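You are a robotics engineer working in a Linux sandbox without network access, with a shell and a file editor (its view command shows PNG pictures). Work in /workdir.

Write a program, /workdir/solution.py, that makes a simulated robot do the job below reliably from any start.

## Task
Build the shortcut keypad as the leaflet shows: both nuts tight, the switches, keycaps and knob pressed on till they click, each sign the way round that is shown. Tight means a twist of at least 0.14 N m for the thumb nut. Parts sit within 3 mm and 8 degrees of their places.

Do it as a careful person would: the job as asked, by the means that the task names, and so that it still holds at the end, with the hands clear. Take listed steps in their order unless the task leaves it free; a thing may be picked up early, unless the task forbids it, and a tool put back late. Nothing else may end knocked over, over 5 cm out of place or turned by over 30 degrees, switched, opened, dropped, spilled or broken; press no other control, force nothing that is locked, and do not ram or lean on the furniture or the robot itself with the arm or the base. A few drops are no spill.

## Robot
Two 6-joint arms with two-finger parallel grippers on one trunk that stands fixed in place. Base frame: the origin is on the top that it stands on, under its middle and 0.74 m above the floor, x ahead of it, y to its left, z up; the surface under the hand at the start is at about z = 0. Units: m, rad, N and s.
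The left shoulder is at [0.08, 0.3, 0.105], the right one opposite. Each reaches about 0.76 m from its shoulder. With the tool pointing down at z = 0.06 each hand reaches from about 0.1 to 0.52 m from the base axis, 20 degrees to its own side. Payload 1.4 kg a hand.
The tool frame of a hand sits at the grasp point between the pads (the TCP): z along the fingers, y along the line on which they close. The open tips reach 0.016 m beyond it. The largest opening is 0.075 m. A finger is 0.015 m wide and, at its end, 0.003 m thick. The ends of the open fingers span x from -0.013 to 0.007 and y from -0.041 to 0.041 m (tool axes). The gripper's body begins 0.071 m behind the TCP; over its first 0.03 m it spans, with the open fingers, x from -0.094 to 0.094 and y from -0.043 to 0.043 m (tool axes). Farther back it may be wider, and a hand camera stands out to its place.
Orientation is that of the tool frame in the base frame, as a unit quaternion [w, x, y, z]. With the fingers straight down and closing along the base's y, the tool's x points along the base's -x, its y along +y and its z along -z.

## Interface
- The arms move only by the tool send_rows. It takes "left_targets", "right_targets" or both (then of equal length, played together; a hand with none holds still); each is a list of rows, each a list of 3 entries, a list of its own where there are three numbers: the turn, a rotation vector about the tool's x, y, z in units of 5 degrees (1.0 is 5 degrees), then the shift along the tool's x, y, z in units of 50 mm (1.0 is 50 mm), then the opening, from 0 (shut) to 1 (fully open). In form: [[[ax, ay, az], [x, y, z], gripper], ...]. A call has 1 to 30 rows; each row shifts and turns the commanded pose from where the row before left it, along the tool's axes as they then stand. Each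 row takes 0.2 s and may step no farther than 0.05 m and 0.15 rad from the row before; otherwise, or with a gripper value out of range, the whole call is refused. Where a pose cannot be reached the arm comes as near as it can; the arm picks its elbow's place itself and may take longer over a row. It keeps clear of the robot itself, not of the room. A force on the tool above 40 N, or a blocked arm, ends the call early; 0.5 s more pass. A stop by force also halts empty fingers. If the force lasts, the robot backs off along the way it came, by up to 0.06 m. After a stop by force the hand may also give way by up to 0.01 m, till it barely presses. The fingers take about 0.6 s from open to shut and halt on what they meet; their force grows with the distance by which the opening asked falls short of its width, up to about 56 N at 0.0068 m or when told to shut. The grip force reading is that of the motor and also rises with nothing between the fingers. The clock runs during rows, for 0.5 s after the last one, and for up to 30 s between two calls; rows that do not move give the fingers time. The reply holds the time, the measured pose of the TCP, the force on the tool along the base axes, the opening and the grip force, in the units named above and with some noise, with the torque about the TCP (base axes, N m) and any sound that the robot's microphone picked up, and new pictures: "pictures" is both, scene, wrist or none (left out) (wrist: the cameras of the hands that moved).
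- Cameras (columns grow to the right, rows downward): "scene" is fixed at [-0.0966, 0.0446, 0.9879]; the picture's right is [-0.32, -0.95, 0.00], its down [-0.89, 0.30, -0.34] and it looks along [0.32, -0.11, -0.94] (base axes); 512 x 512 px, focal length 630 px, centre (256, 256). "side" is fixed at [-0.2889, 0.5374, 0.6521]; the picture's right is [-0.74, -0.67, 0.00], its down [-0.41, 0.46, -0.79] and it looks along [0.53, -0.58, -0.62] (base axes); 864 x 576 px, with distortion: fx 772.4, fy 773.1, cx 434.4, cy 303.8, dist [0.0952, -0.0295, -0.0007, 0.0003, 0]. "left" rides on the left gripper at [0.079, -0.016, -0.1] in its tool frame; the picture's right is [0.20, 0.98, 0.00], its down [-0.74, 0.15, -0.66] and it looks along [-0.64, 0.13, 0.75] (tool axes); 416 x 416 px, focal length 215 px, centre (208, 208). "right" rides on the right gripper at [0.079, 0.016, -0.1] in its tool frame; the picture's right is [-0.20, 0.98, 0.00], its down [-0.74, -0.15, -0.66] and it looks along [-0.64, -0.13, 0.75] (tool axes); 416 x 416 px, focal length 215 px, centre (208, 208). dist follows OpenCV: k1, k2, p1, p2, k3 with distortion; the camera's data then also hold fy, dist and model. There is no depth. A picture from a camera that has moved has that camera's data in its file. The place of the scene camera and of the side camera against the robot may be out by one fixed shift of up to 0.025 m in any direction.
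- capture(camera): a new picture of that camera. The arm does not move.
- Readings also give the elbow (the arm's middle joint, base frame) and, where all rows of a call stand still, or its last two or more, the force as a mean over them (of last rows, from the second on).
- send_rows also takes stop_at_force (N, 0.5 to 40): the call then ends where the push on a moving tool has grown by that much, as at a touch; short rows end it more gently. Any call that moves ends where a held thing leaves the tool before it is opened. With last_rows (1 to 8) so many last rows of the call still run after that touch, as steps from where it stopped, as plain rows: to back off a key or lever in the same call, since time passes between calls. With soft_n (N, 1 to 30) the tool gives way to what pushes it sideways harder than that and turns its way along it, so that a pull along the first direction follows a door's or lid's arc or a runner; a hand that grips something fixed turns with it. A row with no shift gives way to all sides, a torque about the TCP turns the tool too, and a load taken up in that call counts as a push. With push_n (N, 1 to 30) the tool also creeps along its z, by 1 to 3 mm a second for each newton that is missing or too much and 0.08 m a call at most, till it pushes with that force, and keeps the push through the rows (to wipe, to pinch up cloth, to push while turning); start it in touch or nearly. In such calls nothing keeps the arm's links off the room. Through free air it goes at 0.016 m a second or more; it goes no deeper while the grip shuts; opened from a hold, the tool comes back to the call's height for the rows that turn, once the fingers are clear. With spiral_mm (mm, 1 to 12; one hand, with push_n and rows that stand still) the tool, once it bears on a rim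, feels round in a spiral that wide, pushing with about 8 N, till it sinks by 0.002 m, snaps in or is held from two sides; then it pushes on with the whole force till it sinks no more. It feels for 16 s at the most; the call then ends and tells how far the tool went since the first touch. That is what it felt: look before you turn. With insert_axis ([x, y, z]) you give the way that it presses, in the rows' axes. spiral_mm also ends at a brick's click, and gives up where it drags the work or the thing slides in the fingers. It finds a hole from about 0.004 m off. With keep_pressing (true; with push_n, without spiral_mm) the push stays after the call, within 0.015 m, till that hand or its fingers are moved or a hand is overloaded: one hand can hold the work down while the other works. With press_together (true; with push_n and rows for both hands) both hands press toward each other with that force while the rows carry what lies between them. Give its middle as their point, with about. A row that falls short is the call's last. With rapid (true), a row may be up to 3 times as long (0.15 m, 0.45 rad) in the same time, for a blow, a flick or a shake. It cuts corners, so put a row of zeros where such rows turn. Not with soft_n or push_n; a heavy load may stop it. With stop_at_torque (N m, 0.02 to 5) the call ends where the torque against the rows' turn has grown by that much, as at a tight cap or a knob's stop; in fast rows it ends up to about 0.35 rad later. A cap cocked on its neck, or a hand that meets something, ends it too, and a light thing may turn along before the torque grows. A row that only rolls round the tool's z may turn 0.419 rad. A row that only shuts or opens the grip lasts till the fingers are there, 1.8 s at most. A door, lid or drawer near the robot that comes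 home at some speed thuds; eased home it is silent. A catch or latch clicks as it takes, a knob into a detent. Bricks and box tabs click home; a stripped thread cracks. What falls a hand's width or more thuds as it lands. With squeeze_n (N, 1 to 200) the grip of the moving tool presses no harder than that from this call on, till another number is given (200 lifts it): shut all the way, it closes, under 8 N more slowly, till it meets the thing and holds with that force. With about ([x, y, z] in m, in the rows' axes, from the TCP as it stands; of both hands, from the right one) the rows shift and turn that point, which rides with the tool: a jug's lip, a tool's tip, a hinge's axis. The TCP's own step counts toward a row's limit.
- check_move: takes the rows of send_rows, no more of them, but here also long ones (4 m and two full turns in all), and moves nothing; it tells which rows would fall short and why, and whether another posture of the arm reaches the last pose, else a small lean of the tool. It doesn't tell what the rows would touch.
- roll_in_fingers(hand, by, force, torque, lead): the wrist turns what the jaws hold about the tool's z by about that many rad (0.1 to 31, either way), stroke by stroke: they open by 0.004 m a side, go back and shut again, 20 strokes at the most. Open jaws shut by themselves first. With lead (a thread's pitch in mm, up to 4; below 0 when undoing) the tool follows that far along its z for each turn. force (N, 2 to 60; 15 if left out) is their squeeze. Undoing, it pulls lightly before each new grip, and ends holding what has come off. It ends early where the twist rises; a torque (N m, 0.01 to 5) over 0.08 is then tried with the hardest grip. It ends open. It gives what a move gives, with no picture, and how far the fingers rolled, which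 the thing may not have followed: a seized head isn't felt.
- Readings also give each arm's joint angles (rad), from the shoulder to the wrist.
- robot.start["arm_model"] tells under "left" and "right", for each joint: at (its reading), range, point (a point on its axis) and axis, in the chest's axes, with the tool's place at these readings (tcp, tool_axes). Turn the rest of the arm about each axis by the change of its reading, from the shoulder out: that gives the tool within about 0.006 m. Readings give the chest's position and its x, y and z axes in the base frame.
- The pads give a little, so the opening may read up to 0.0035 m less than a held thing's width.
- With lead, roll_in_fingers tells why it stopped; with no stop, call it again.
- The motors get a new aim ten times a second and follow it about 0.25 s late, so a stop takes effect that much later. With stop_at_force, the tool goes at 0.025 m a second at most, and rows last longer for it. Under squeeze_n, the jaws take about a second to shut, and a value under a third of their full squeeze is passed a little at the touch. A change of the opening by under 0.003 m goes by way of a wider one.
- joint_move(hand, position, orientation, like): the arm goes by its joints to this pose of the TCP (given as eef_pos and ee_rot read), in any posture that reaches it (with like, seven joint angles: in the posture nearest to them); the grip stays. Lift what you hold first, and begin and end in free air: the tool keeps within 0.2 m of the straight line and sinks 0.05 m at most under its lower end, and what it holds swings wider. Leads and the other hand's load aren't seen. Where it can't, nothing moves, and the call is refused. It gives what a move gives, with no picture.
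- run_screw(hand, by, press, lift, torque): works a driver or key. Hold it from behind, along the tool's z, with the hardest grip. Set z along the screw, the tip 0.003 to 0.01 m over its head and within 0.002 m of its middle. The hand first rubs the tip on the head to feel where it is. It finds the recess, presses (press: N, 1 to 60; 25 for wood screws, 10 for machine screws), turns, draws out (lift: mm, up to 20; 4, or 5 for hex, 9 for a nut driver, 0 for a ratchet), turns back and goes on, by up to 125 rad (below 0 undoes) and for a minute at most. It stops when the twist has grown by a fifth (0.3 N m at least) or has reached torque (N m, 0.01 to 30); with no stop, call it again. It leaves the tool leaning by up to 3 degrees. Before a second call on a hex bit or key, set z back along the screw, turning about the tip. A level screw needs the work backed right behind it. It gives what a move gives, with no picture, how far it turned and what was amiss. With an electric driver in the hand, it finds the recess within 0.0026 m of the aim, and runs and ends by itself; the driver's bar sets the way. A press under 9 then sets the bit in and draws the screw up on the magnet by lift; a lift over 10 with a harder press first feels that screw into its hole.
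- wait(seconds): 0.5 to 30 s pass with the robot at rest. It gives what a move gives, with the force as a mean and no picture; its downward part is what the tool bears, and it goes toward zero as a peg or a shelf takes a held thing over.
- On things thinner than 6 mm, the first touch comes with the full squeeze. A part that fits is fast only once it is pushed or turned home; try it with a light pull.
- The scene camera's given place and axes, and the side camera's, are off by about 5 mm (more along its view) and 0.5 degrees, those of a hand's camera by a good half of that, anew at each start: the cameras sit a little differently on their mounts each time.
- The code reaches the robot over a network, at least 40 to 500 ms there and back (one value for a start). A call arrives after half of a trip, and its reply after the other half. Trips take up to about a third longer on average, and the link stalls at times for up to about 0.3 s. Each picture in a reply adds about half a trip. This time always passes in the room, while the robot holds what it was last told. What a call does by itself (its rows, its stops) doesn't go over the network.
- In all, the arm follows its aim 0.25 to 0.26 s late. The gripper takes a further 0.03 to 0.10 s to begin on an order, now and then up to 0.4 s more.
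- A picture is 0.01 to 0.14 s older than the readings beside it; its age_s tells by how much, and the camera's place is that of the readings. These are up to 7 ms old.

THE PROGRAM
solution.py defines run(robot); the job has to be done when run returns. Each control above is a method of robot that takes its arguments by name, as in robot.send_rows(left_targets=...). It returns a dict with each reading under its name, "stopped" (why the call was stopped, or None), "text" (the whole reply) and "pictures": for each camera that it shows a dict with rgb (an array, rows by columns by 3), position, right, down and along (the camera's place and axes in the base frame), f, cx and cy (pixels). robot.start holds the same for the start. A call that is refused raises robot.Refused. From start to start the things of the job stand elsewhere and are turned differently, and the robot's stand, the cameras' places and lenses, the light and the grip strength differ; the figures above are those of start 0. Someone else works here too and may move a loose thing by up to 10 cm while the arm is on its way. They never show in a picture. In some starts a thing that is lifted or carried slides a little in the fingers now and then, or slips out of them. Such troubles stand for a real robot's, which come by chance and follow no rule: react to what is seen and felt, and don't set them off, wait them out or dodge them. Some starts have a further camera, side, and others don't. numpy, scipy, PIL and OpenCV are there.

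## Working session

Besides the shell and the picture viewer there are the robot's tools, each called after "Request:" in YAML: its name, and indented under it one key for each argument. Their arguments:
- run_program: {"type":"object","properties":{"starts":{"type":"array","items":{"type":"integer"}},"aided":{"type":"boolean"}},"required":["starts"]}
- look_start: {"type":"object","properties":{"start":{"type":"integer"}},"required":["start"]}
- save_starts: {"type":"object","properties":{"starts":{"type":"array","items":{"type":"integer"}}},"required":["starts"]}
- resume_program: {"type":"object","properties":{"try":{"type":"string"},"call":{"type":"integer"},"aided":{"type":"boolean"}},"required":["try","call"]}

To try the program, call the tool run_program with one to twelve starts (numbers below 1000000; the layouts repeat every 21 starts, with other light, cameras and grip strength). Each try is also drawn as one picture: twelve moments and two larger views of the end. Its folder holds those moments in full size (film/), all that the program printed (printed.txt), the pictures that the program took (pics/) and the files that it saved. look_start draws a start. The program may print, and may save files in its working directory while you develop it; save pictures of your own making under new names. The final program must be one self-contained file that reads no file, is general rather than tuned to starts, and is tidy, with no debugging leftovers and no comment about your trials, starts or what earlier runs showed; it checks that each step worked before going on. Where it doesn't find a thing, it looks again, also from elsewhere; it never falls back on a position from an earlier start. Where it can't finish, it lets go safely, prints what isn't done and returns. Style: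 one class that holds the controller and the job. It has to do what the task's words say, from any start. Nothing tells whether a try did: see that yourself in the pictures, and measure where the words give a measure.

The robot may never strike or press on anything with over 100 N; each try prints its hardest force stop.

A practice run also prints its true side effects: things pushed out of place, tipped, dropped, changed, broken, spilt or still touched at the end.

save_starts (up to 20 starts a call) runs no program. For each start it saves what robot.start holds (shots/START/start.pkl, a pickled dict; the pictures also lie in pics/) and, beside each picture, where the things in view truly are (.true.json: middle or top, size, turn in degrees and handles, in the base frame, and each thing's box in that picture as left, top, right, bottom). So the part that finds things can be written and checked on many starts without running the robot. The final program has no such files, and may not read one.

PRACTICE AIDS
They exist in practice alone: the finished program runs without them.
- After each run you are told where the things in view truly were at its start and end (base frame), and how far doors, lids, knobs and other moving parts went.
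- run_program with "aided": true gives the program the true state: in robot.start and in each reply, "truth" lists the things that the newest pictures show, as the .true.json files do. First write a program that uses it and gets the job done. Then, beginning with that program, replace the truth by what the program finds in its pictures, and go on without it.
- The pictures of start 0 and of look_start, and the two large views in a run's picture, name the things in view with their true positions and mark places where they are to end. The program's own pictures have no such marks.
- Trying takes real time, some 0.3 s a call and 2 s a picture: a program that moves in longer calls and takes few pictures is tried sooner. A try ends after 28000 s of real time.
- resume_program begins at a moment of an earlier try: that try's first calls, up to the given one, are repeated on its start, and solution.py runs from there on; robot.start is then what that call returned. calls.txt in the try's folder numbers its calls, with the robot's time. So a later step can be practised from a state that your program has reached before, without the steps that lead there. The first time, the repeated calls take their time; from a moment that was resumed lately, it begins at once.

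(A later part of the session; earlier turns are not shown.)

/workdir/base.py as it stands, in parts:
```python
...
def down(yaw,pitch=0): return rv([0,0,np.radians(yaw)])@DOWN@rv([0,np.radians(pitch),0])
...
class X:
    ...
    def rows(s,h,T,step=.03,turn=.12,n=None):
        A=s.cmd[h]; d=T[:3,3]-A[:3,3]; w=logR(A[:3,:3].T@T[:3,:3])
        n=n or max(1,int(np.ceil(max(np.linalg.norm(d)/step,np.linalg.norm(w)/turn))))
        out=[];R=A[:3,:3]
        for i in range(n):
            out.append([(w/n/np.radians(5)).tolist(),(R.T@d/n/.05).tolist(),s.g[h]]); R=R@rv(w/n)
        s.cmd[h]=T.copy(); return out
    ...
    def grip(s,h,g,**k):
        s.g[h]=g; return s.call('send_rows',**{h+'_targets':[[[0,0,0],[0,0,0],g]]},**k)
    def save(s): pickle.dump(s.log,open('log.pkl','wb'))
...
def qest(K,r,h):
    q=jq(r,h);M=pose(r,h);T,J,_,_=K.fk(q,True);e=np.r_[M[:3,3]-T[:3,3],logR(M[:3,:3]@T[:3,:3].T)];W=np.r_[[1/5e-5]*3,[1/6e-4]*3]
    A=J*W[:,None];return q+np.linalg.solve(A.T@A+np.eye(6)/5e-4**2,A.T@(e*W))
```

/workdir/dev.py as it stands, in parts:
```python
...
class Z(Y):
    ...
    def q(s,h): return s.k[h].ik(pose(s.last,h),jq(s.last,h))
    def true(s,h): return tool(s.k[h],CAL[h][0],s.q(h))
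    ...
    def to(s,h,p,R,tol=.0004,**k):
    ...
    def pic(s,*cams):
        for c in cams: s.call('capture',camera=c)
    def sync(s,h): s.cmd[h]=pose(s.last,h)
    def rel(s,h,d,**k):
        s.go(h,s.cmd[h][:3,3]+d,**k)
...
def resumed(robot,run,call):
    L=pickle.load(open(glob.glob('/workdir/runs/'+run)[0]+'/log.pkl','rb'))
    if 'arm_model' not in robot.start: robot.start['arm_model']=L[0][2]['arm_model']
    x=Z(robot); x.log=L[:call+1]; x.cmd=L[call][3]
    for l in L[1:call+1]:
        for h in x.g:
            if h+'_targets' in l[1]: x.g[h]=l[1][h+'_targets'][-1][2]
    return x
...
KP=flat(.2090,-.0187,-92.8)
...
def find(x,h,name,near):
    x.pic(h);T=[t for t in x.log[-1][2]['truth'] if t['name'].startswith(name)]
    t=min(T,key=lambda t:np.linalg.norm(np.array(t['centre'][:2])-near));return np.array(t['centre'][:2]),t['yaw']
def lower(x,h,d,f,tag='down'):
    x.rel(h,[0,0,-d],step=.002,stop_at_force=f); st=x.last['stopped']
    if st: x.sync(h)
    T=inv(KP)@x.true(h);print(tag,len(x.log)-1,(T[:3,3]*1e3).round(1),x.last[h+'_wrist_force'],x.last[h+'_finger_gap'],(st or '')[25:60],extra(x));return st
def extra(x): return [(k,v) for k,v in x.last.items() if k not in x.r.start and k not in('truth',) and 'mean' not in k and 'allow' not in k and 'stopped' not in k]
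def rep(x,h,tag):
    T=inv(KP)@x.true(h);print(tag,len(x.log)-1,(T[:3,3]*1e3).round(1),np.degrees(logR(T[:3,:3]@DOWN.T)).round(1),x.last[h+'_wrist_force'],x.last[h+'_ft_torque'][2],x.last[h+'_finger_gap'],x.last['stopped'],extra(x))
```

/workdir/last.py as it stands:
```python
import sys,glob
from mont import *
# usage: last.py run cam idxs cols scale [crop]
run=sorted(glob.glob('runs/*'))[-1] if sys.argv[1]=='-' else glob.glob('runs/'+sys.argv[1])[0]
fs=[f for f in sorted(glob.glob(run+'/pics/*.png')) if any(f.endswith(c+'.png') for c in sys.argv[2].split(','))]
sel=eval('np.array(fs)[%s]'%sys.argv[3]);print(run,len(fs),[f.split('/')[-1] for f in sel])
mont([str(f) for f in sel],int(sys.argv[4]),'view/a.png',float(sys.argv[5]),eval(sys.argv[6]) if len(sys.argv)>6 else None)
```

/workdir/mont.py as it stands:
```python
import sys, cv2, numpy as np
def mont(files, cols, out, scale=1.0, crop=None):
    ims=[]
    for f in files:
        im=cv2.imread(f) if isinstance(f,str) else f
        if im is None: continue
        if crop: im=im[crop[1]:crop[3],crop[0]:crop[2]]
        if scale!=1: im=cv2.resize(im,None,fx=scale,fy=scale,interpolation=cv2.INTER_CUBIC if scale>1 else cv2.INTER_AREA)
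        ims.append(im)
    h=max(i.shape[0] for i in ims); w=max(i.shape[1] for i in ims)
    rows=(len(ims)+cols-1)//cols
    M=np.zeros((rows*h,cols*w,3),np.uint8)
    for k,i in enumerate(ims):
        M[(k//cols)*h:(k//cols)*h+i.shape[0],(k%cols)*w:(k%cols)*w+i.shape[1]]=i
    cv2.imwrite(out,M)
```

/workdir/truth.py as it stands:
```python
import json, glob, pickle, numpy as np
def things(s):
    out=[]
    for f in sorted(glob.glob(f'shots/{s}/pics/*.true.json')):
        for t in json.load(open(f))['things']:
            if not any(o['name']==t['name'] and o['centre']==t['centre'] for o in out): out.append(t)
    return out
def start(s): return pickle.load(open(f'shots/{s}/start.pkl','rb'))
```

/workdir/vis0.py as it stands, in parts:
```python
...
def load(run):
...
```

Request:
resume_program:
  try: "runs/012_start0"
  call: 102
  aided: true

```text
start 0: the program ran to its end; ended at 194 s after 31 calls; force stops 0; side effects: kp nut0 is still touched; picture: runs/014_start0/film.png
truly, at the start (base frame, m): keypad base middle [0.202, -0.019, 0.019], turned -92.0 degrees; circuit board middle [0.297, -0.05, 0.019], turned -90.0 degrees; switch plate middle [0.371, -0.051, 0.012], turned -85.0 degrees; thumb nut middle [0.233, 0.14, 0.007], turned -83.0 degrees; thumb nut middle [0.014, 0.071, 0.007], turned 162.0 degrees; red key switch middle [0.007, 0.189, 0.008], turned -52.0 degrees; blue key switch middle [0.358, 0.239, 0.008], turned 14.0 degrees; yellow key switch middle [0.068, 0.091, 0.008], turned -13.0 degrees; green key switch middle [0.037, 0.137, 0.008], turned -5.0 degrees; brown key switch middle [0.084, 0.023, 0.008], turned -74.0 degrees; teal keycap middle [0.093, -0.043, 0.006], turned 22.0 degrees; orange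 keycap middle [0.052, -0.096, 0.006], turned -179.0 degrees; purple keycap middle [0.203, -0.235, 0.006], turned 2.0 degrees; pink keycap middle [0.155, -0.318, 0.006], turned 169.0 degrees; cream keycap middle [0.202, -0.295, 0.006], turned 50.0 degrees; knurled knob middle [0.401, -0.263, 0.009], turned 60.0 degrees
truly, at the end (base frame, m): keypad base middle [0.201, -0.019, 0.019], turned -92.0 degrees; circuit board middle [0.208, -0.019, 0.027], turned -92.0 degrees; switch plate middle [0.208, -0.019, 0.023], turned -92.0 degrees; thumb nut middle [0.212, 0.076, 0.032], turned -91.0 degrees; thumb nut middle [0.014, 0.071, 0.007], turned 162.0 degrees; red key switch middle [0.007, 0.189, 0.008], turned -52.0 degrees; blue key switch middle [0.358, 0.239, 0.008], turned 14.0 degrees; yellow key switch middle [0.068, 0.091, 0.008], turned -13.0 degrees; green key switch middle [0.037, 0.137, 0.008], turned -5.0 degrees; brown key switch middle [0.084, 0.023, 0.008], turned -74.0 degrees; teal keycap middle [0.093, -0.043, 0.006], turned 22.0 degrees; orange keycap middle [0.052, -0.096, 0.006], turned -179.0 degrees; purple keycap middle [0.203, -0.235, 0.006], turned 2.0 degrees; pink keycap middle [0.155, -0.318, 0.006], turned 169.0 degrees; cream keycap middle [0.202, -0.295, 0.006], turned 50.0 degrees; knurled knob middle [0.401, -0.263, 0.009], turned 60.0 degrees
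first 107.6 [-94.8  -0.3  49. ] q6 -1.29 lag6 -11.2 0.03 0.0215 12.5 
  back 110.2 [-93.8  -1.9  45.8] q6 1.33 lag6 12.0 -0.05 0.0321 0.0 
turn 114.1 [-96.2   1.3  44.9] q6 -1.30 lag6 -2.5 0.03 0.0201 11.0 
[([0.202, -0.019, 0.019], -92.0), ([0.212, 0.076, 0.036], 41.0)]
  back 117.1 [-95.2  -1.3  45.5] q6 1.33 lag6 14.8 0.0 0.0312 0.1 
turn 121.0 [-96.5   1.8  44.4] q6 -1.30 lag6 -5.2 0.05 0.0209 9.9 
  back 123.7 [-93.9  -1.7  45.4] q6 1.34 lag6 8.2 -0.05 0.0321 0.1 
turn 127.6 [-97.2   2.2  45.1] q6 -1.30 lag6 -2.0 0.06 0.0217 9.7 
  back 130.3 [-93.5  -1.5  45.8] q6 1.33 lag6 9.8 -0.01 0.0313 0.1 
turn 134.3 [-96.6   1.5  44.8] q6 -1.29 lag6 -11.6 0.03 0.02 10.3 
  back 136.9 [-94.2  -1.   45.8] q6 1.33 lag6 14.8 0.0 0.0313 0.0 
turn 140.8 [-96.8   1.9  45.5] q6 -1.30 lag6 -2.7 0.08 0.0209 8.0 
[([0.201, -0.019, 0.019], -92.0), ([0.212, 0.076, 0.034], 96.0)]
  back 143.7 [-95.1  -1.4  45.8] q6 1.33 lag6 11.4 -0.08 0.0312 0.1 
turn 147.6 [-96.6   1.9  45.2] q6 -1.29 lag6 -11.8 0.05 0.0212 12.0 
  back 150.4 [-94.9  -1.3  46.9] q6 1.33 lag6 14.7 -0.03 0.0311 0.1 
turn 154.1 [-96.    0.9  46.3] q6 -1.30 lag6 -4.8 0.03 0.0201 10.1 
  back 156.8 [-94.2  -2.1  46.3] q6 1.33 lag6 9.7 -0.01 0.0312 0.0 
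turn 160.7 [-97.6   2.7  46. ] q6 -1.29 lag6 -6.3 0.04 0.021 9.6 
  back 163.3 [-95.4  -1.3  46.9] q6 1.33 lag6 14.5 -0.02 0.0309 0.1 
turn 167.3 [-96.9   1.4  46.5] q6 -1.30 lag6 -4.8 0.05 0.0218 7.0 
[([0.201, -0.019, 0.019], -92.0), ([0.212, 0.076, 0.033], 155.0)]
  back 170.2 [-95.1  -1.8  47. ] q6 1.33 lag6 14.6 -0.02 0.0315 0.0 
turn 173.6 [-96.2   0.9  46.3] q6 -1.30 lag6 -5.1 0.04 0.0203 12.4 
  back 176.3 [-95.9  -1.2  47.1] q6 1.33 lag6 14.5 -0.01 0.0312 0.1 
turn 180.2 [-96.7   1.6  46.3] q6 -1.30 lag6 -4.7 0.01 0.021 10.3 
  back 183.1 [-95.4  -1.6  47.6] q6 1.33 lag6 11.4 -0.05 0.0317 0.1 
turn 187.1 [-96.7   1.5  46.7] q6 -1.29 lag6 -6.3 0.05 0.0212 7.8 
  back 189.8 [-94.7  -0.9  47.8] q6 1.33 lag6 12.6 -0.02 0.0318 0.1 
turn 193.6 [-97.6   0.3  47.6] q6 -0.51 lag6 -793.8 -0.08 0.0201 11.0 ft hand): the torque grew by the amount asked; the
[([0.201, -0.019, 0.019], -92.0), ([0.212, 0.076, 0.032], -91.0)]
stopped in row 7 (left hand): the torque grew by the amount asked; the commanded pose is now the measured one []
```

```bash
grep Cpu /tmp/load.txt | cut -c1-60
```

```text
%Cpu(s):  2.4 us,  2.4 sy,  0.0 ni, 95.1 id,  0.0 wa,  0.0 h
%Cpu(s):  0.0 us,  2.4 sy,  0.0 ni, 97.6 id,  0.0 wa,  0.0 h
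%Cpu(s):  7.5 us,  2.5 sy,  0.0 ni, 90.0 id,  0.0 wa,  0.0 h
%Cpu(s): 24.4 us,  2.4 sy,  0.0 ni, 73.2 id,  0.0 wa,  0.0 h
%Cpu(s):  0.0 us,  0.0 sy,  0.0 ni,100.0 id,  0.0 wa,  0.0 h
%Cpu(s):  0.0 us,  2.1 sy,  0.0 ni, 91.5 id,  0.0 wa,  0.0 h
%Cpu(s):  0.0 us,  4.8 sy,  0.0 ni, 95.2 id,  0.0 wa,  0.0 h
%Cpu(s):  0.0 us,  0.0 sy,  0.0 ni,100.0 id,  0.0 wa,  0.0 h
%Cpu(s):  0.0 us,  2.3 sy,  0.0 ni, 93.0 id,  0.0 wa,  0.0 h
%Cpu(s):  0.0 us,  2.4 sy,  0.0 ni, 95.2 id,  0.0 wa,  0.0 h
%Cpu(s):  0.0 us,  2.3 sy,  0.0 ni, 95.3 id,  0.0 wa,  0.0 h
%Cpu(s):  0.0 us,  0.0 sy,  0.0 ni, 97.7 id,  0.0 wa,  0.0 h
```

```bash
cd /workdir
tail -2 runs/014_start0/calls.txt
cat > solution.py <<'E'
import sys; sys.path.insert(0,'/workdir')
from dev import *
def run(robot):
    x=resumed(robot,'014_start0',132); h='left';K=x.k[h]
    def state(tag):
        r=x.last;qc=K.ik(x.cmd[h],jq(r,h));T=inv(KP)@x.true(h);q=qest(K,r,h)
        print(tag,(T[:3,3]*1e3).round(1),'q6 %.3f lag6 %.1f'%(q[5],(qc-q)[5]*1e3),r[h+'_ft_torque'][2],r[h+'_finger_force'],(r['stopped'] or '')[20:70],extra(x),[t['yaw'] for t in r.get('truth',[]) if t['name'][:5] in('thumb','keypa')][:2])
    try:
      x.sync(h);x.grip(h,0,squeeze_n=30);state('grip')
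      for i in range(14):
        T=x.cmd[h]@mk(rv([0,0,.03]),[0,0,0])
        x.go(h,T[:3,3],T[:3,:3],still=2,pictures='wrist' if i%2 else 'none');state('t')
      x.grip(h,.5);x.rel(h,[0,0,.03]);x.pic(h)
    finally: x.save()
E
```

```text
132 193.6 s send_rows
133 193.8 s capture
```

Request:
resume_program:
  try: "runs/014_start0"
  call: 132
  aided: true

```text
start 0: the program ran to its end; ended at 215 s after 18 calls; force stops 0; side effects: none; picture: runs/015_start0/film.png
truly, at the start (base frame, m): keypad base middle [0.202, -0.019, 0.019], turned -92.0 degrees; circuit board middle [0.297, -0.05, 0.019], turned -90.0 degrees; switch plate middle [0.371, -0.051, 0.012], turned -85.0 degrees; thumb nut middle [0.233, 0.14, 0.007], turned -83.0 degrees; thumb nut middle [0.014, 0.071, 0.007], turned 162.0 degrees; red key switch middle [0.007, 0.189, 0.008], turned -52.0 degrees; blue key switch middle [0.358, 0.239, 0.008], turned 14.0 degrees; yellow key switch middle [0.068, 0.091, 0.008], turned -13.0 degrees; green key switch middle [0.037, 0.137, 0.008], turned -5.0 degrees; brown key switch middle [0.084, 0.023, 0.008], turned -74.0 degrees; teal keycap middle [0.093, -0.043, 0.006], turned 22.0 degrees; orange keycap middle [0.052, -0.096, 0.006], turned -179.0 degrees; purple keycap middle [0.203, -0.235, 0.006], turned 2.0 degrees; pink keycap middle [0.155, -0.318, 0.006], turned 169.0 degrees; cream keycap middle [0.202, -0.295, 0.006], turned 50.0 degrees; knurled knob middle [0.401, -0.263, 0.009], turned 60.0 degrees
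truly, at the end (base frame, m): keypad base middle [0.201, -0.018, 0.019], turned -92.0 degrees; circuit board middle [0.208, -0.019, 0.027], turned -92.0 degrees; switch plate middle [0.208, -0.019, 0.023], turned -92.0 degrees; thumb nut middle [0.212, 0.076, 0.032], turned -109.0 degrees; thumb nut middle [0.014, 0.071, 0.007], turned 162.0 degrees; red key switch middle [0.007, 0.189, 0.008], turned -52.0 degrees; blue key switch middle [0.358, 0.239, 0.008], turned 14.0 degrees; yellow key switch middle [0.068, 0.091, 0.008], turned -13.0 degrees; green key switch middle [0.037, 0.137, 0.008], turned -5.0 degrees; brown key switch middle [0.084, 0.023, 0.008], turned -74.0 degrees; teal keycap middle [0.093, -0.043, 0.006], turned 22.0 degrees; orange keycap middle [0.052, -0.096, 0.006], turned -179.0 degrees; purple keycap middle [0.203, -0.235, 0.006], turned 2.0 degrees; pink keycap middle [0.155, -0.318, 0.006], turned 169.0 degrees; cream keycap middle [0.202, -0.295, 0.006], turned 50.0 degrees; knurled knob middle [0.401, -0.263, 0.009], turned 60.0 degrees
grip [-97.9   0.6  47. ] q6 -0.526 lag6 -0.5 -0.06 25.9  [] [-92.0, -93.0]
t [-97.3   0.5  47. ] q6 -0.528 lag6 -25.4 -0.01 26.1  [] [-92.0, -93.0]
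t [-97.    0.1  47.1] q6 -0.539 lag6 -40.0 0.11 26.3  [] [-92.0, -93.0]
t [-96.8   0.3  47.1] q6 -0.563 lag6 -43.2 0.12 25.6  [] [-92.0, -94.0]
t [-96.8   0.3  47.1] q6 -0.590 lag6 -41.8 0.13 25.8  [] [-92.0, -95.0]
t [-96.8   0.4  46.9] q6 -0.621 lag6 -37.7 0.11 26.5  [] [-92.0, -96.0]
t [-96.9   0.2  47.2] q6 -0.644 lag6 -41.6 0.11 26.2  [] [-92.0, -98.0]
t [-96.8   0.2  47.2] q6 -0.667 lag6 -45.5 0.12 25.9  [] [-92.0, -99.0]
t [-96.8   0.3  47.2] q6 -0.691 lag6 -47.7 0.16 25.6  [] [-92.0, -101.0]
t [-96.8   0.4  47.2] q6 -0.719 lag6 -46.9 0.11 25.9  [] [-92.0, -102.0]
t [-96.9   0.4  47.2] q6 -0.747 lag6 -45.6 0.15 26.4  [] [-92.0, -104.0]
t [-96.8   0.4  47.2] q6 -0.768 lag6 -50.9 0.17 26.3  [] [-92.0, -105.0]
t [-96.7   0.4  47.2] q6 -0.791 lag6 -55.5 0.18 26.9  [] [-92.0, -106.0]
t [-96.6   0.5  47.2] q6 -0.820 lag6 -53.3 0.19 26.4  [] [-92.0, -108.0]
t [-96.9   0.5  47.1] q6 -0.846 lag6 -54.5 0.22 26.4  [] [-92.0, -109.0]
```

```bash
cd /workdir
cat >> dev.py <<'E'
def tr(x,name):
    return [(t['centre'],t['yaw']) for t in x.log[-1][2].get('truth',[]) if t['name'].startswith(name)]
def fetch(x,h,name,near,z,g=.45,sq=20,fold=90,pref=None):
    az=np.degrees(np.arctan2(near[1]-(.3 if h=='left' else -.3),near[0]-.06));x.g[h]=g
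    x.to(h,[*near,.08],down(az),.003);p,yaw=find(x,h,name,near)
    pref=az if pref is None else pref
    yaw=pref+(yaw-pref+fold/2)%fold-fold/2;R=down(yaw)
    x.to(h,[*p,.045],R,.001);x.pic(h);x.to(h,[*p,z],R,.001);x.pic(h)
    x.grip(h,0,squeeze_n=sq);rep(x,h,'grip');x.to(h,[*p,.08],R,.003);x.pic(h);print(tr(x,name))
E
cat > solution.py <<'E'
import sys; sys.path.insert(0,'/workdir')
from dev import *
def run(robot):
    x=resumed(robot,'015_start0',150); h='left';K=x.k[h]
    try:
      Z.say=lambda *a:None
      x.to(h,[.2,.1,.1],down(-60),.01)
      fetch(x,h,'red',[.007,.189],.0215)
      x.to(h,[.15,.12,.09],down(-92),.01)
      s=(KP@[-.0605,0,0,1])[:2];R=down(-92.4)
      x.to(h,[*s,.065],R,.001);x.pic(h);x.to(h,[*s,.052],R);x.pic(h);rep(x,h,'above');print(tr(x,'red'))
      lower(x,h,.015,3);x.pic(h);print(tr(x,'red'))
    finally: x.save()
E
```

```text
(no output)
```

Request:
resume_program:
  try: "runs/015_start0"
  call: 150
  aided: true

```text
start 0: the program ran to its end; ended at 259 s after 47 calls; force stops 0; side effects: none; picture: runs/016_start0/film.png
truly, at the start (base frame, m): keypad base middle [0.202, -0.019, 0.019], turned -92.0 degrees; circuit board middle [0.297, -0.05, 0.019], turned -90.0 degrees; switch plate middle [0.371, -0.051, 0.012], turned -85.0 degrees; thumb nut middle [0.233, 0.14, 0.007], turned -83.0 degrees; thumb nut middle [0.014, 0.071, 0.007], turned 162.0 degrees; red key switch middle [0.007, 0.189, 0.008], turned -52.0 degrees; blue key switch middle [0.358, 0.239, 0.008], turned 14.0 degrees; yellow key switch middle [0.068, 0.091, 0.008], turned -13.0 degrees; green key switch middle [0.037, 0.137, 0.008], turned -5.0 degrees; brown key switch middle [0.084, 0.023, 0.008], turned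 -74.0 degrees; teal keycap middle [0.093, -0.043, 0.006], turned 22.0 degrees; orange keycap middle [0.052, -0.096, 0.006], turned -179.0 degrees; purple keycap middle [0.203, -0.235, 0.006], turned 2.0 degrees; pink keycap middle [0.155, -0.318, 0.006], turned 169.0 degrees; cream keycap middle [0.202, -0.295, 0.006], turned 50.0 degrees; knurled knob middle [0.401, -0.263, 0.009], turned 60.0 degrees
truly, at the end (base frame, m): keypad base middle [0.201, -0.018, 0.019], turned -92.0 degrees; circuit board middle [0.208, -0.018, 0.027], turned -92.0 degrees; switch plate middle [0.208, -0.019, 0.023], turned -92.0 degrees; thumb nut middle [0.212, 0.076, 0.032], turned -110.0 degrees; thumb nut middle [0.014, 0.071, 0.007], turned 162.0 degrees; red key switch middle [0.007, 0.189, 0.008], turned -52.0 degrees; blue key switch middle [0.358, 0.239, 0.008], turned 14.0 degrees; yellow key switch middle [0.068, 0.091, 0.008], turned -13.0 degrees; green key switch middle [0.037, 0.137, 0.008], turned -5.0 degrees; brown key switch middle [0.084, 0.023, 0.008], turned -74.0 degrees; teal keycap middle [0.093, -0.043, 0.006], turned 22.0 degrees; orange keycap middle [0.052, -0.096, 0.006], turned -179.0 degrees; purple keycap middle [0.203, -0.235, 0.006], turned 2.0 degrees; pink keycap middle [0.155, -0.318, 0.006], turned 169.0 degrees; cream keycap middle [0.202, -0.295, 0.006], turned 50.0 degrees; knurled knob middle [0.401, -0.263, 0.009], turned 60.0 degrees
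grip 175 [-194.  -220.3   68.9] [  0.1   0.2 -49.8] [-0.3, -0.1, 0.6] 0.01 0.0 None []
[([0.007, 0.189, 0.008], -52.0)]
above 195 [-60.3  -0.4  53.3] [ 0.  -0.3  0.2] [1.2, -1.0, -0.1] 0.01 0.0 None []
[([0.007, 0.189, 0.008], -52.0)]
down 196 [-60.4   0.3  42.8] [1.5, -1.2, 0.8] 0.0  []
[([0.007, 0.189, 0.008], -52.0)]
```

```bash
cd /workdir; python3 last.py - left ':' 4 3.0 '(140,130,280,270)'
```

```text
runs/016_start0 8 ['185_left.png', '189_left.png', '200_left.png', '211_left.png', '216_left.png', '223_left.png', '233_left.png', '235_left.png']
```

View /workdir/view/a.png

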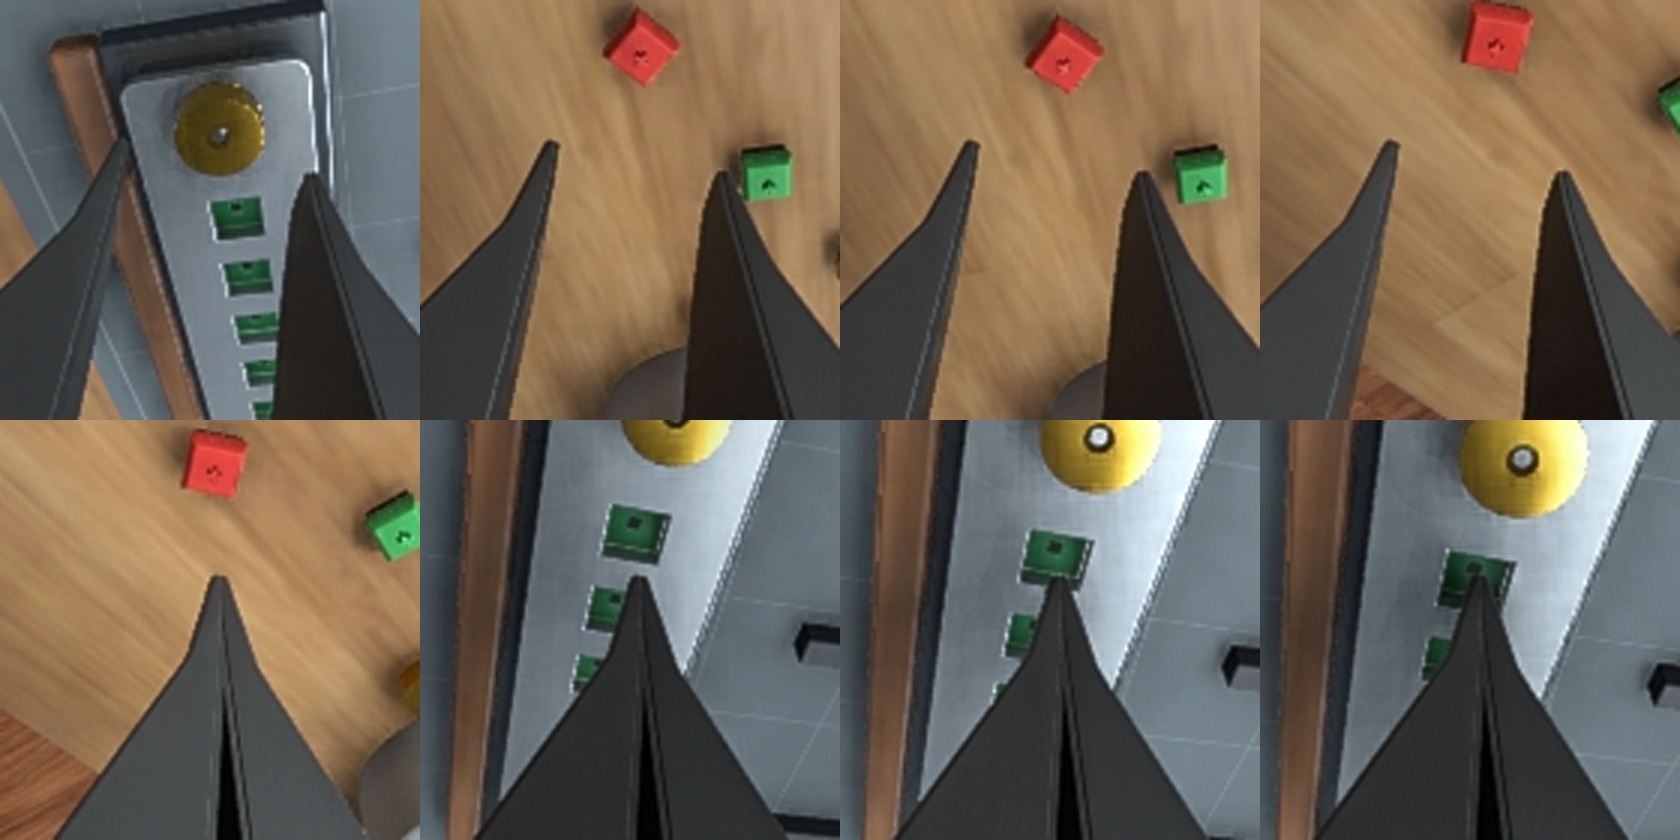

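```bash
cd /workdir; cat > lg.py <<'E'
import pickle,numpy as np,sys,glob
L=pickle.load(open(glob.glob('runs/'+sys.argv[1]+'*')[0]+'/log.pkl','rb'));h=sys.argv[2]
for i in range(int(sys.argv[3]),min(len(L),int(sys.argv[4]))):
    l=L[i];r=l[2]
    if 'left_eef_pos' in r: print(i,l[0],r[h+'_eef_pos'],(l[3][h][:3,3]).round(3),np.array(r[h+'_joint angles'])[[0,1,3,4,5,6]].round(2),[k+str(r[k]) for k in r if k not in L[0][2] and 'mean' not in k and 'allow' not in k and k!='truth'])
E
python3 lg.py 016 left 151 166; python3 -c "
from truth import *
m=start(0)['arm_model']['left'];print(m)"
```

```text
151 send_rows [0.1921, 0.0914, 0.0971] [0.194 0.093 0.102] [ 0.99  0.06  1.87  1.2   1.54 -0.04] []
152 send_rows [-0.0103, 0.1741, 0.0866] [-0.008  0.181  0.083] [ 2.03 -0.37  2.27  1.19  1.54  0.04] []
153 send_rows [-0.0085, 0.1814, 0.0831] [-0.006  0.188  0.08 ] [ 2.05 -0.39  2.3   1.19  1.54  0.04] []
155 send_rows [-0.0095, 0.1816, 0.0789] [-0.009  0.182  0.048] [ 2.07 -0.39  2.31  1.17  1.54  0.01] ["left hand out of reach, approached as far as the arm canrow 1 (row 1: the arm would meet the robot's body; short by 0.003 m and 0.035 rad)"]
156 send_rows [-0.0095, 0.1817, 0.0789] [-0.01   0.181  0.019] [ 2.07 -0.39  2.31  1.17  1.54  0.01] ["left hand out of reach, approached as far as the arm canrow 1 (row 1: the arm would meet the robot's body; short by 0.007 m and 0.105 rad)"]
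157 send_rows [-0.0095, 0.1818, 0.0788] [-0.014  0.182 -0.009] [ 2.07 -0.39  2.31  1.17  1.54  0.01] ["left hand out of reach, approached as far as the arm canrow 1 (row 1: the arm would meet the robot's body; short by 0.007 m and 0.105 rad)"]
158 send_rows [-0.0095, 0.1818, 0.0788] [-0.02   0.185 -0.034] [ 2.07 -0.39  2.31  1.17  1.54  0.01] ["left hand out of reach, approached as far as the arm canrow 1 (row 1: the arm would meet the robot's body; short by 0.007 m and 0.105 rad)"]
159 send_rows [-0.0095, 0.1818, 0.0788] [-0.026  0.193 -0.057] [ 2.07 -0.39  2.31  1.17  1.54  0.01] ["left hand out of reach, approached as far as the arm canrow 1 (row 1: the arm would meet the robot's body; short by 0.006 m and 0.105 rad)"]
160 send_rows [-0.0099, 0.1813, 0.078] [-0.031  0.206 -0.077] [ 2.07 -0.39  2.32  1.17  1.55  0.  ] ["left hand out of reach, approached as far as the arm canrow 1 (row 1: the arm would meet the robot's body; short by 0.006 m and 0.087 rad)"]
161 send_rows [-0.0099, 0.1812, 0.0779] [-0.031  0.223 -0.094] [ 2.07 -0.39  2.32  1.17  1.55  0.  ] ["left hand out of reach, approached as far as the arm canrow 1 (row 1: the arm would meet the robot's body; short by 0.006 m and 0.105 rad)"]
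162 send_rows [-0.0099, 0.1813, 0.0779] [-0.027  0.245 -0.108] [ 2.07 -0.39  2.32  1.17  1.55  0.  ] ["left hand out of reach, approached as far as the arm canrow 1 (row 1: the arm would meet the robot's body; short by 0.006 m and 0.105 rad)"]
163 send_rows [-0.0099, 0.1813, 0.0779] [-0.015  0.268 -0.118] [ 2.07 -0.39  2.32  1.17  1.55  0.  ] ["left hand out of reach, approached as far as the arm canrow 1 (row 1: the arm would meet the robot's body; short by 0.007 m and 0.105 rad)"]
165 send_rows [-0.0099, 0.1813, 0.0778] [-0.009  0.181  0.025] [ 2.07 -0.39  2.32  1.17  1.55  0.  ] ["left hand out of reach, approached as far as the arm canrow 1 (row 1: the arm would meet the robot's body; short by 0.012 m and 0.14 rad)"]
{'at': [0.00873, 0.44262, 0.0, 1.31301, 1.4008, 1.56329, 0.01169], 'range': [[-2.58309, 3.01942], [-1.53589, 2.05949], [0.0, 0.0], [0.03491, 3.05433], [-1.53589, 1.53589], [0.03491, 3.10669], [-2.05949, 2.05949]], 'point': [[0.06, 0.3, -0.0409], [0.08, 0.2998, 0.0], [0.08, 0.2998, 0.0], [0.1931, 0.2988, 0.2386], [0.4449, 0.2966, 0.2525], [0.4833, 0.2963, 0.178], [0.4433, 0.2964, 0.1433]], 'axis': [[0.0, 0.0, -1.0], [0.0088, 1.0, 0.0], [0.0, 0.0, 0.0], [0.0088, 1.0, 0.0], [0.0088, 1.0, 0.0], [0.9999, -0.0088, -0.0149], [0.015, 0.0074, 0.9999]], 'slides': [False, False, False, False, False, False, False], 'tcp': [0.3973, 0.2953, 0.0129], 'tool_axes': [[-0.9999, -0.003, 0.015], [-0.0031, 1.0, -0.0074], [-0.015, -0.0074, -0.9999]]}
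```

```bash
cd /workdir; python3 - <<'E'
from truth import *
for s in range(21):
    o=[]
    for t in things(s):
        x,y,z=t['centre'];rl=np.hypot(x-.06,y-.3);rr=np.hypot(x-.06,y+.3)
        if min(rl,rr)<.17 or min(rl,rr)>.43: o.append('%s(%.3f,%.3f) %d/%d y%d'%(t['name'].split()[0],x,y,rl*1e3,rr*1e3,t['yaw']))
    print(s,'; '.join(o))
E
cat > solution.py <<'E'
import sys; sys.path.insert(0,'/workdir')
from dev import *
def run(robot):
    x=Z(robot); h='left';K=x.k[h];out=[]
    try:
      Z.say=lambda *a:None
      x.goj(h,[.28,.2,.08],down(-25));c0=x.cmd[h].copy();first=True
      for az in(-30,-90):
       for z in(.02,.05):
        for pitch in(0,-15,-30,15):
         for yaw in(0,30,60,75,90,110,-60,-90):
          u=np.array([np.cos(np.radians(az)),np.sin(np.radians(az)),0]);v=np.cross([0,0,1],u)
          R=rv(-np.radians(pitch)*v)@down(az+yaw);x.cmd[h]=c0.copy();rows=[]
          rs=[.26]+list(np.arange(.2,.055,-.005))
          for r in rs: rows+=x.rows(h,mk(R,np.array([.06,.3,z])+u*r),n=1)
          r=robot.check_move(left_targets=rows[:30]);out.append((az,z,pitch,yaw,rs,r))
          if first: print(r);first=False
    finally: pickle.dump(out,open('chk.pkl','wb'))
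E
```

```text
0 red(0.007,0.189) 123/491 y-52; green(0.037,0.137) 164/437 y-5; purple(0.203,-0.235) 553/157 y2; pink(0.155,-0.318) 625/96 y169; cream(0.202,-0.295) 611/142 y50
1 switch(0.435,-0.059) 519/445 y-91; thumb(0.439,0.083) 436/538 y-23; thumb(0.153,0.262) 100/569 y134; blue(0.187,-0.191) 507/167 y-149
2 switch(0.450,-0.099) 557/438 y-83; teal(0.147,-0.178) 485/149 y31; orange(0.207,-0.330) 646/150 y109; purple(0.094,-0.134) 435/169 y49
3 yellow(-0.004,0.209) 111/513 y-40; knurled(0.150,-0.260) 567/98 y16
4 green(0.107,0.137) 169/439 y30; teal(0.123,-0.385) 687/105 y31; orange(0.171,-0.305) 615/111 y-69; pink(0.144,-0.261) 567/92 y-88; cream(0.178,-0.216) 529/144 y90
5 keypad(0.226,0.323) 167/644 y-85; green(0.416,0.571) 447/940 y-122; brown(0.143,0.243) 100/549 y34; orange(0.413,0.023) 448/478 y80; pink(0.110,0.376) 90/677 y3
6 switch(0.420,0.008) 463/473 y-87; thumb(0.120,0.158) 154/461 y100; thumb(0.134,0.327) 78/631 y157; yellow(0.171,0.258) 118/568 y-158; teal(0.099,-0.160) 461/145 y-95; orange(0.155,-0.298) 605/95 y-67
7 thumb(0.110,0.218) 96/520 y-30; thumb(0.165,0.267) 110/576 y-56; blue(0.222,0.328) 164/648 y-24; purple(0.401,-0.021) 468/440 y-180; cream(0.046,0.159) 141/459 y-148
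8 switch(0.444,-0.081) 540/442 y-91; thumb(0.171,0.258) 118/568 y-149; green(0.457,0.051) 468/529 y83
9 orange(0.150,-0.184) 492/146 y-102; purple(0.172,-0.233) 544/130 y-76; pink(0.166,-0.320) 628/107 y54
10 thumb(0.116,0.243) 79/545 y99; yellow(0.219,0.242) 169/564 y117; green(0.151,0.341) 99/647 y16; purple(0.078,-0.132) 432/168 y-36
11 switch(0.455,-0.108) 567/439 y-85; green(0.104,0.176) 131/478 y-142; purple(0.139,-0.246) 551/95 y-72; knurled(0.116,-0.150) 453/160 y-84
12 thumb(0.172,0.367) 130/676 y-2; red(0.192,0.245) 143/560 y68; cream(0.068,-0.136) 436/164 y161
13 thumb(0.055,0.135) 165/435 y169; red(0.165,0.179) 160/490 y-162; blue(0.098,0.167) 138/468 y20; brown(0.120,0.203) 114/506 y39; pink(0.051,-0.143) 443/157 y-61; cream(0.112,-0.215) 517/99 y-58
14 switch(0.423,0.007) 466/475 y-96; thumb(0.156,0.202) 137/511 y-36; yellow(0.202,0.208) 169/527 y-72; green(0.189,0.278) 130/592 y45; teal(0.212,-0.237) 558/164 y-129
15 green(0.157,0.273) 100/581 y-86; teal(0.083,-0.166) 466/135 y76; orange(0.210,-0.248) 568/158 y-26; pink(0.118,-0.254) 557/74 y71
16 circuit(0.152,-0.173) 481/156 y-178; switch(0.419,-0.008) 473/462 y-88; brown(0.159,0.217) 129/526 y4
17 switch(0.422,-0.001) 470/469 y-83; red(0.190,0.282) 131/596 y40; knurled(0.146,-0.172) 479/154 y-9
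18 switch(0.421,0.001) 468/470 y-88; thumb(0.151,0.255) 101/562 y61; blue(0.188,0.375) 148/687 y-164; yellow(0.131,0.151) 165/456 y130; teal(0.126,-0.169) 473/146 y-12; pink(0.180,-0.210) 523/150 y115; cream(0.229,-0.301) 624/169 y30
19 red(0.389,0.020) 432/458 y-174; brown(0.484,0.080) 477/569 y-172; orange(0.140,-0.306) 611/80 y-122
20 thumb(0.438,0.091) 431/543 y-103; red(0.090,-0.159) 459/144 y-6; purple(0.205,-0.328) 644/147 y-113; cream(0.132,-0.205) 510/119 y-148
```

Request:
run_program:
  starts: [0]

```text
start 0: the program ran to its end; ended at 21 s after 129 calls; force stops 0; side effects: none; picture: runs/017_start0/film.png
truly, at the start (base frame, m): keypad base middle [0.202, -0.019, 0.019], turned -92.0 degrees; circuit board middle [0.297, -0.05, 0.019], turned -90.0 degrees; switch plate middle [0.371, -0.051, 0.012], turned -85.0 degrees; thumb nut middle [0.233, 0.14, 0.007], turned -83.0 degrees; thumb nut middle [0.014, 0.071, 0.007], turned 162.0 degrees; red key switch middle [0.007, 0.189, 0.008], turned -52.0 degrees; blue key switch middle [0.358, 0.239, 0.008], turned 14.0 degrees; yellow key switch middle [0.068, 0.091, 0.008], turned -13.0 degrees; green key switch middle [0.037, 0.137, 0.008], turned -5.0 degrees; brown key switch middle [0.084, 0.023, 0.008], turned -74.0 degrees; teal keycap middle [0.093, -0.043, 0.006], turned 22.0 degrees; orange keycap middle [0.052, -0.096, 0.006], turned -179.0 degrees; purple keycap middle [0.203, -0.235, 0.006], turned 2.0 degrees; pink keycap middle [0.155, -0.318, 0.006], turned 169.0 degrees; cream keycap middle [0.202, -0.295, 0.006], turned 50.0 degrees; knurled knob middle [0.401, -0.263, 0.009], turned 60.0 degrees
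truly, at the end (base frame, m): keypad base middle [0.202, -0.019, 0.019], turned -92.0 degrees; circuit board middle [0.297, -0.05, 0.019], turned -90.0 degrees; switch plate middle [0.371, -0.051, 0.012], turned -85.0 degrees; thumb nut middle [0.233, 0.14, 0.007], turned -83.0 degrees; thumb nut middle [0.014, 0.071, 0.007], turned 162.0 degrees; red key switch middle [0.007, 0.189, 0.008], turned -52.0 degrees; blue key switch middle [0.358, 0.239, 0.008], turned 14.0 degrees; yellow key switch middle [0.068, 0.091, 0.008], turned -13.0 degrees; green key switch middle [0.037, 0.137, 0.008], turned -5.0 degrees; brown key switch middle [0.084, 0.023, 0.008], turned -74.0 degrees; teal keycap middle [0.093, -0.043, 0.006], turned 22.0 degrees; orange keycap middle [0.052, -0.096, 0.006], turned -179.0 degrees; purple keycap middle [0.203, -0.235, 0.006], turned 2.0 degrees; pink keycap middle [0.155, -0.318, 0.006], turned 169.0 degrees; cream keycap middle [0.202, -0.295, 0.006], turned 50.0 degrees; knurled knob middle [0.401, -0.263, 0.009], turned 60.0 degrees
{'stopped': None, 'text': "left hand would fall short: row 10, 11, 12, 13, 14, 15, 16, 17, 18, 19, 20, 21, 22, 23, 24, 25, 26, 27, 28, 29, 30 (row 10: the arm would meet the robot's body; short by 0.003 m and 0.0 rad; no clear posture reaches the last pose from here)", 'left hand would fall short': "row 10, 11, 12, 13, 14, 15, 16, 17, 18, 19, 20, 21, 22, 23, 24, 25, 26, 27, 28, 29, 30 (row 10: the arm would meet the robot's body; short by 0.003 m and 0.0 rad; no clear posture reaches the last pose from here)", 'pictures': {}}
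```

```bash
cd /workdir; python3 - <<'E'
import pickle,re,numpy as np
o=pickle.load(open('runs/017_start0/chk.pkl','rb'));line=''
for az,z,p,y,rs,r in o:
    t=r.get('left hand would fall short')
    if t:
        rows=[int(a) for a in re.findall(r'\d+',t.split('(')[0])];why=t.split(':')[1].split(';')[0].strip()
        ok=[rs[i-1] for i in range(1,31) if i not in rows]
        s='%d%s'%(min(ok)*1e3+.5 if ok else 999,'b' if 'body' in why else '('+why[:22]+')')
    else: s='ok'
    line+=' y%d:%s'%(y,s)
    if y==-90: print(az,z,'pitch',p,line);line=''
E
```

```text
-30 0.02 pitch 0  y0:165b y30:105b y60:115b y75:130b y90:130b y110:140b y-60:115b y-90:135b
-30 0.02 pitch -15  y0:130b y30:65b y60:100b y75:110b y90:110b y110:120b y-60:105b y-90:120b
-30 0.02 pitch -30  y0:100b y30:ok y60:85b y75:95b y90:95b y110:100b y-60:100b y-90:105b
-30 0.02 pitch 15  y0:195b y30:140b y60:125b y75:135b y90:135b y110:140b y-60:135b y-90:155b
-30 0.05 pitch 0  y0:150b y30:85b y60:120b y75:130b y90:130b y110:140b y-60:120b y-90:130b
-30 0.05 pitch -15  y0:115b y30:75b y60:105b y75:110b y90:110b y110:120b y-60:105b y-90:110b
-30 0.05 pitch -30  y0:90b y30:65b y60:90b y75:100b y90:100b y110:105b y-60:100b y-90:95b
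-30 0.05 pitch 15  y0:185b y30:105b y60:135b y75:145b y90:145b y110:155b y-60:135b y-90:145b
-90 0.02 pitch 0  y0:999b y30:130b y60:160b y75:170b y90:170b y110:175b y-60:999b y-90:999b
-90 0.02 pitch -15  y0:999b y30:125b y60:999b y75:999b y90:155b y110:999b y-60:999b y-90:999b
-90 0.02 pitch -30  y0:999b y30:999b y60:999b y75:155b y90:155b y110:999b y-60:999b y-90:999b
-90 0.02 pitch 15  y0:999b y30:140b y60:175b y75:185b y90:190b y110:195b y-60:999b y-90:999b
-90 0.05 pitch 0  y0:999b y30:130b y60:150b y75:160b y90:160b y110:165b y-60:999b y-90:999b
-90 0.05 pitch -15  y0:999b y30:130b y60:155b y75:160b y90:160b y110:160b y-60:999b y-90:999b
-90 0.05 pitch -30  y0:999b y30:135b y60:155b y75:155b y90:999b y110:999b y-60:999b y-90:999b
-90 0.05 pitch 15  y0:185b y30:130b y60:160b y75:165b y90:165b y110:175b y-60:999b y-90:999b
```

```bash
cd /workdir
cat > solution.py <<'E'
import sys; sys.path.insert(0,'/workdir')
from dev import *
def run(robot):
    x=resumed(robot,'015_start0',150); h='left';K=x.k[h]
    try:
      Z.say=lambda *a:None
      x.to(h,[.2,.1,.1],down(-60),.01)
      fetch(x,h,'blue',[.358,.239],.0215)
      x.to(h,[.2,.1,.09],down(-92),.01)
      s=(KP@[-.0365,0,0,1])[:2];R=down(-92.4)
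      x.to(h,[*s,.065],R,.001);x.pic(h);x.to(h,[*s,.052],R);x.pic(h);rep(x,h,'above');print(tr(x,'blue'))
      lower(x,h,.02,3);x.pic(h);print(tr(x,'blue'))
    finally: x.save()
E
```

```text
(no output)
```

Request:
resume_program:
  try: "runs/015_start0"
  call: 150
  aided: true

```text
start 0: the program ran to its end; ended at 258 s after 44 calls; force stops 0; side effects: kp switch blue is still touched; picture: runs/018_start0/film.png
truly, at the start (base frame, m): keypad base middle [0.202, -0.019, 0.019], turned -92.0 degrees; circuit board middle [0.297, -0.05, 0.019], turned -90.0 degrees; switch plate middle [0.371, -0.051, 0.012], turned -85.0 degrees; thumb nut middle [0.233, 0.14, 0.007], turned -83.0 degrees; thumb nut middle [0.014, 0.071, 0.007], turned 162.0 degrees; red key switch middle [0.007, 0.189, 0.008], turned -52.0 degrees; blue key switch middle [0.358, 0.239, 0.008], turned 14.0 degrees; yellow key switch middle [0.068, 0.091, 0.008], turned -13.0 degrees; green key switch middle [0.037, 0.137, 0.008], turned -5.0 degrees; brown key switch middle [0.084, 0.023, 0.008], turned -74.0 degrees; teal keycap middle [0.093, -0.043, 0.006], turned 22.0 degrees; orange keycap middle [0.052, -0.096, 0.006], turned -179.0 degrees; purple keycap middle [0.203, -0.235, 0.006], turned 2.0 degrees; pink keycap middle [0.155, -0.318, 0.006], turned 169.0 degrees; cream keycap middle [0.202, -0.295, 0.006], turned 50.0 degrees; knurled knob middle [0.401, -0.263, 0.009], turned 60.0 degrees
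truly, at the end (base frame, m): keypad base middle [0.201, -0.018, 0.019], turned -92.0 degrees; circuit board middle [0.208, -0.018, 0.027], turned -92.0 degrees; switch plate middle [0.208, -0.019, 0.023], turned -92.0 degrees; thumb nut middle [0.212, 0.076, 0.032], turned -110.0 degrees; thumb nut middle [0.014, 0.071, 0.007], turned 162.0 degrees; red key switch middle [0.007, 0.189, 0.008], turned -52.0 degrees; blue key switch middle [0.209, 0.011, 0.033], turned -92.0 degrees; yellow key switch middle [0.068, 0.091, 0.008], turned -13.0 degrees; green key switch middle [0.037, 0.137, 0.008], turned -5.0 degrees; brown key switch middle [0.084, 0.023, 0.008], turned -74.0 degrees; teal keycap middle [0.093, -0.043, 0.006], turned 22.0 degrees; orange keycap middle [0.052, -0.096, 0.006], turned -179.0 degrees; purple keycap middle [0.203, -0.235, 0.006], turned 2.0 degrees; pink keycap middle [0.155, -0.318, 0.006], turned 169.0 degrees; cream keycap middle [0.202, -0.295, 0.006], turned 50.0 degrees; knurled knob middle [0.401, -0.263, 0.009], turned 60.0 degrees
grip 168 [-264.1  135.1   19.4] [-1.000e-01  0.000e+00  1.071e+02] [-0.2, 0.1, 1.2] -0.03 0.0149 None []
[([0.359, 0.239, 0.067], 14.0)]
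above 192 [-36.3   0.5  52.6] [-0.1  0.1  0.4] [-1.3, 2.3, -0.5] 0.01 0.015 None []
[([0.209, 0.011, 0.041], -92.0)]
down 193 [-36.1  -0.   44.6] [-0.1, 0.0, 0.6] 0.015 nd): the force on the tool changed  []
[([0.209, 0.011, 0.033], -92.0)]
```

```bash
cd /workdir; python3 last.py - left '-7:' 4 3.5 '(155,140,265,250)'
```

```text
runs/018_start0 8 ['190_left.png', '201_left.png', '204_left.png', '208_left.png', '220_left.png', '231_left.png', '233_left.png']
```

View /workdir/view/a.png

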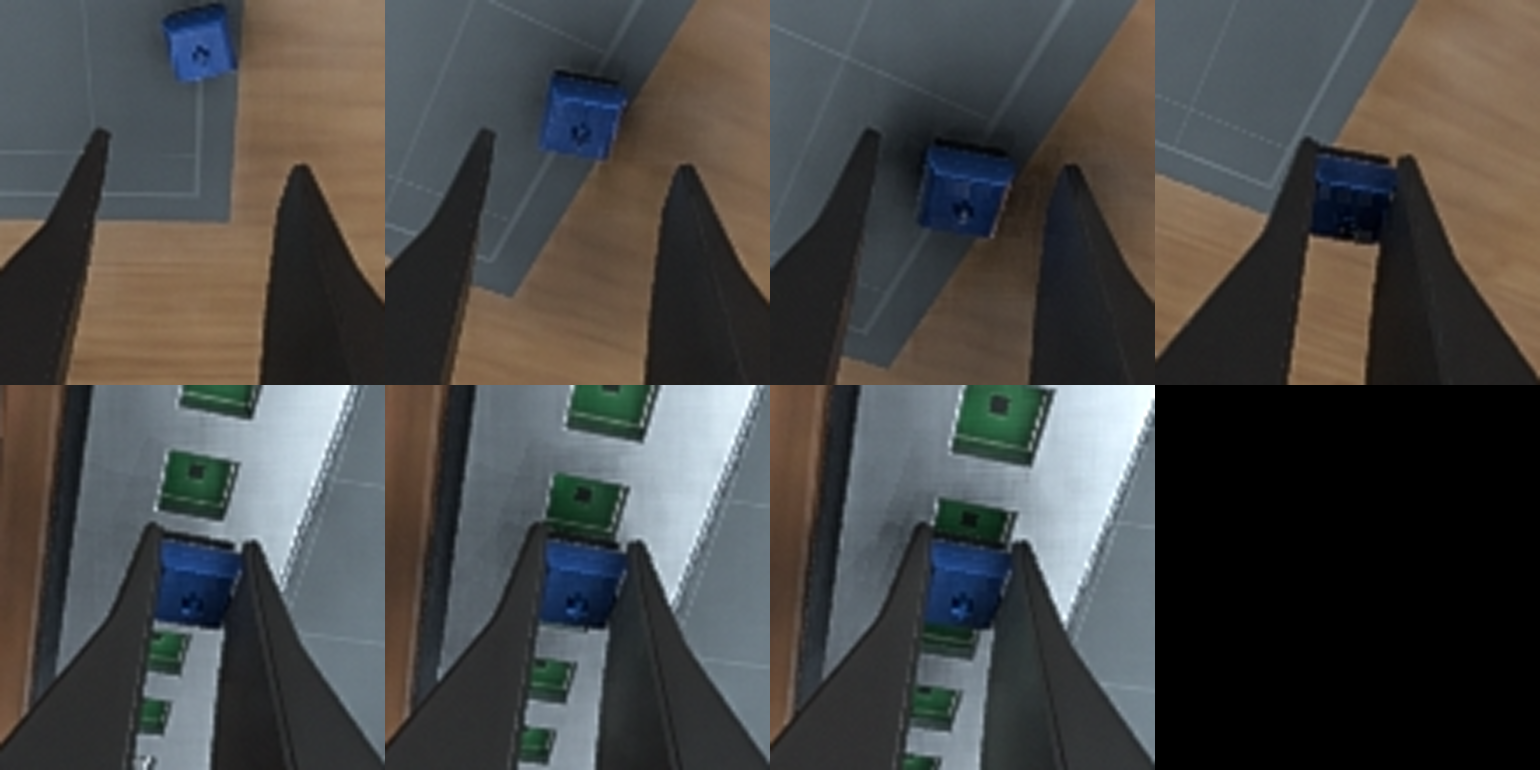

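```bash
cd /workdir; tail -2 runs/018_start0/calls.txt; cat > solution.py <<'E'
import sys; sys.path.insert(0,'/workdir')
from dev import *
def run(robot):
    x=resumed(robot,'018_start0',193); h='left';K=x.k[h]
    try:
      Z.say=lambda *a:None
      x.sync(h);R=down(-92.4)
      for dx,dy in((3,0),(2,0),(1,0),(0,0),(-1,0),(-2,0),(0,1),(0,2),(0,-1),(0,-2)):
        x.rel(h,[0,0,.012])
        s=(KP@[-.0425+dx*1e-3,dy*1e-3,0,1])[:2]
        x.to(h,[*s,.048],R,.0005);T=inv(KP)@x.true(h);print(dx,dy,(T[:3,3]*1e3).round(1),end=' ')
        lower(x,h,.02,4,'');x.pic(h);print('    ',tr(x,'blue'))
        if x.true(h)[2,3]<.041:break
    finally: x.save()
E
```

```text
193 258.0 s send_rows
194 258.2 s capture
```

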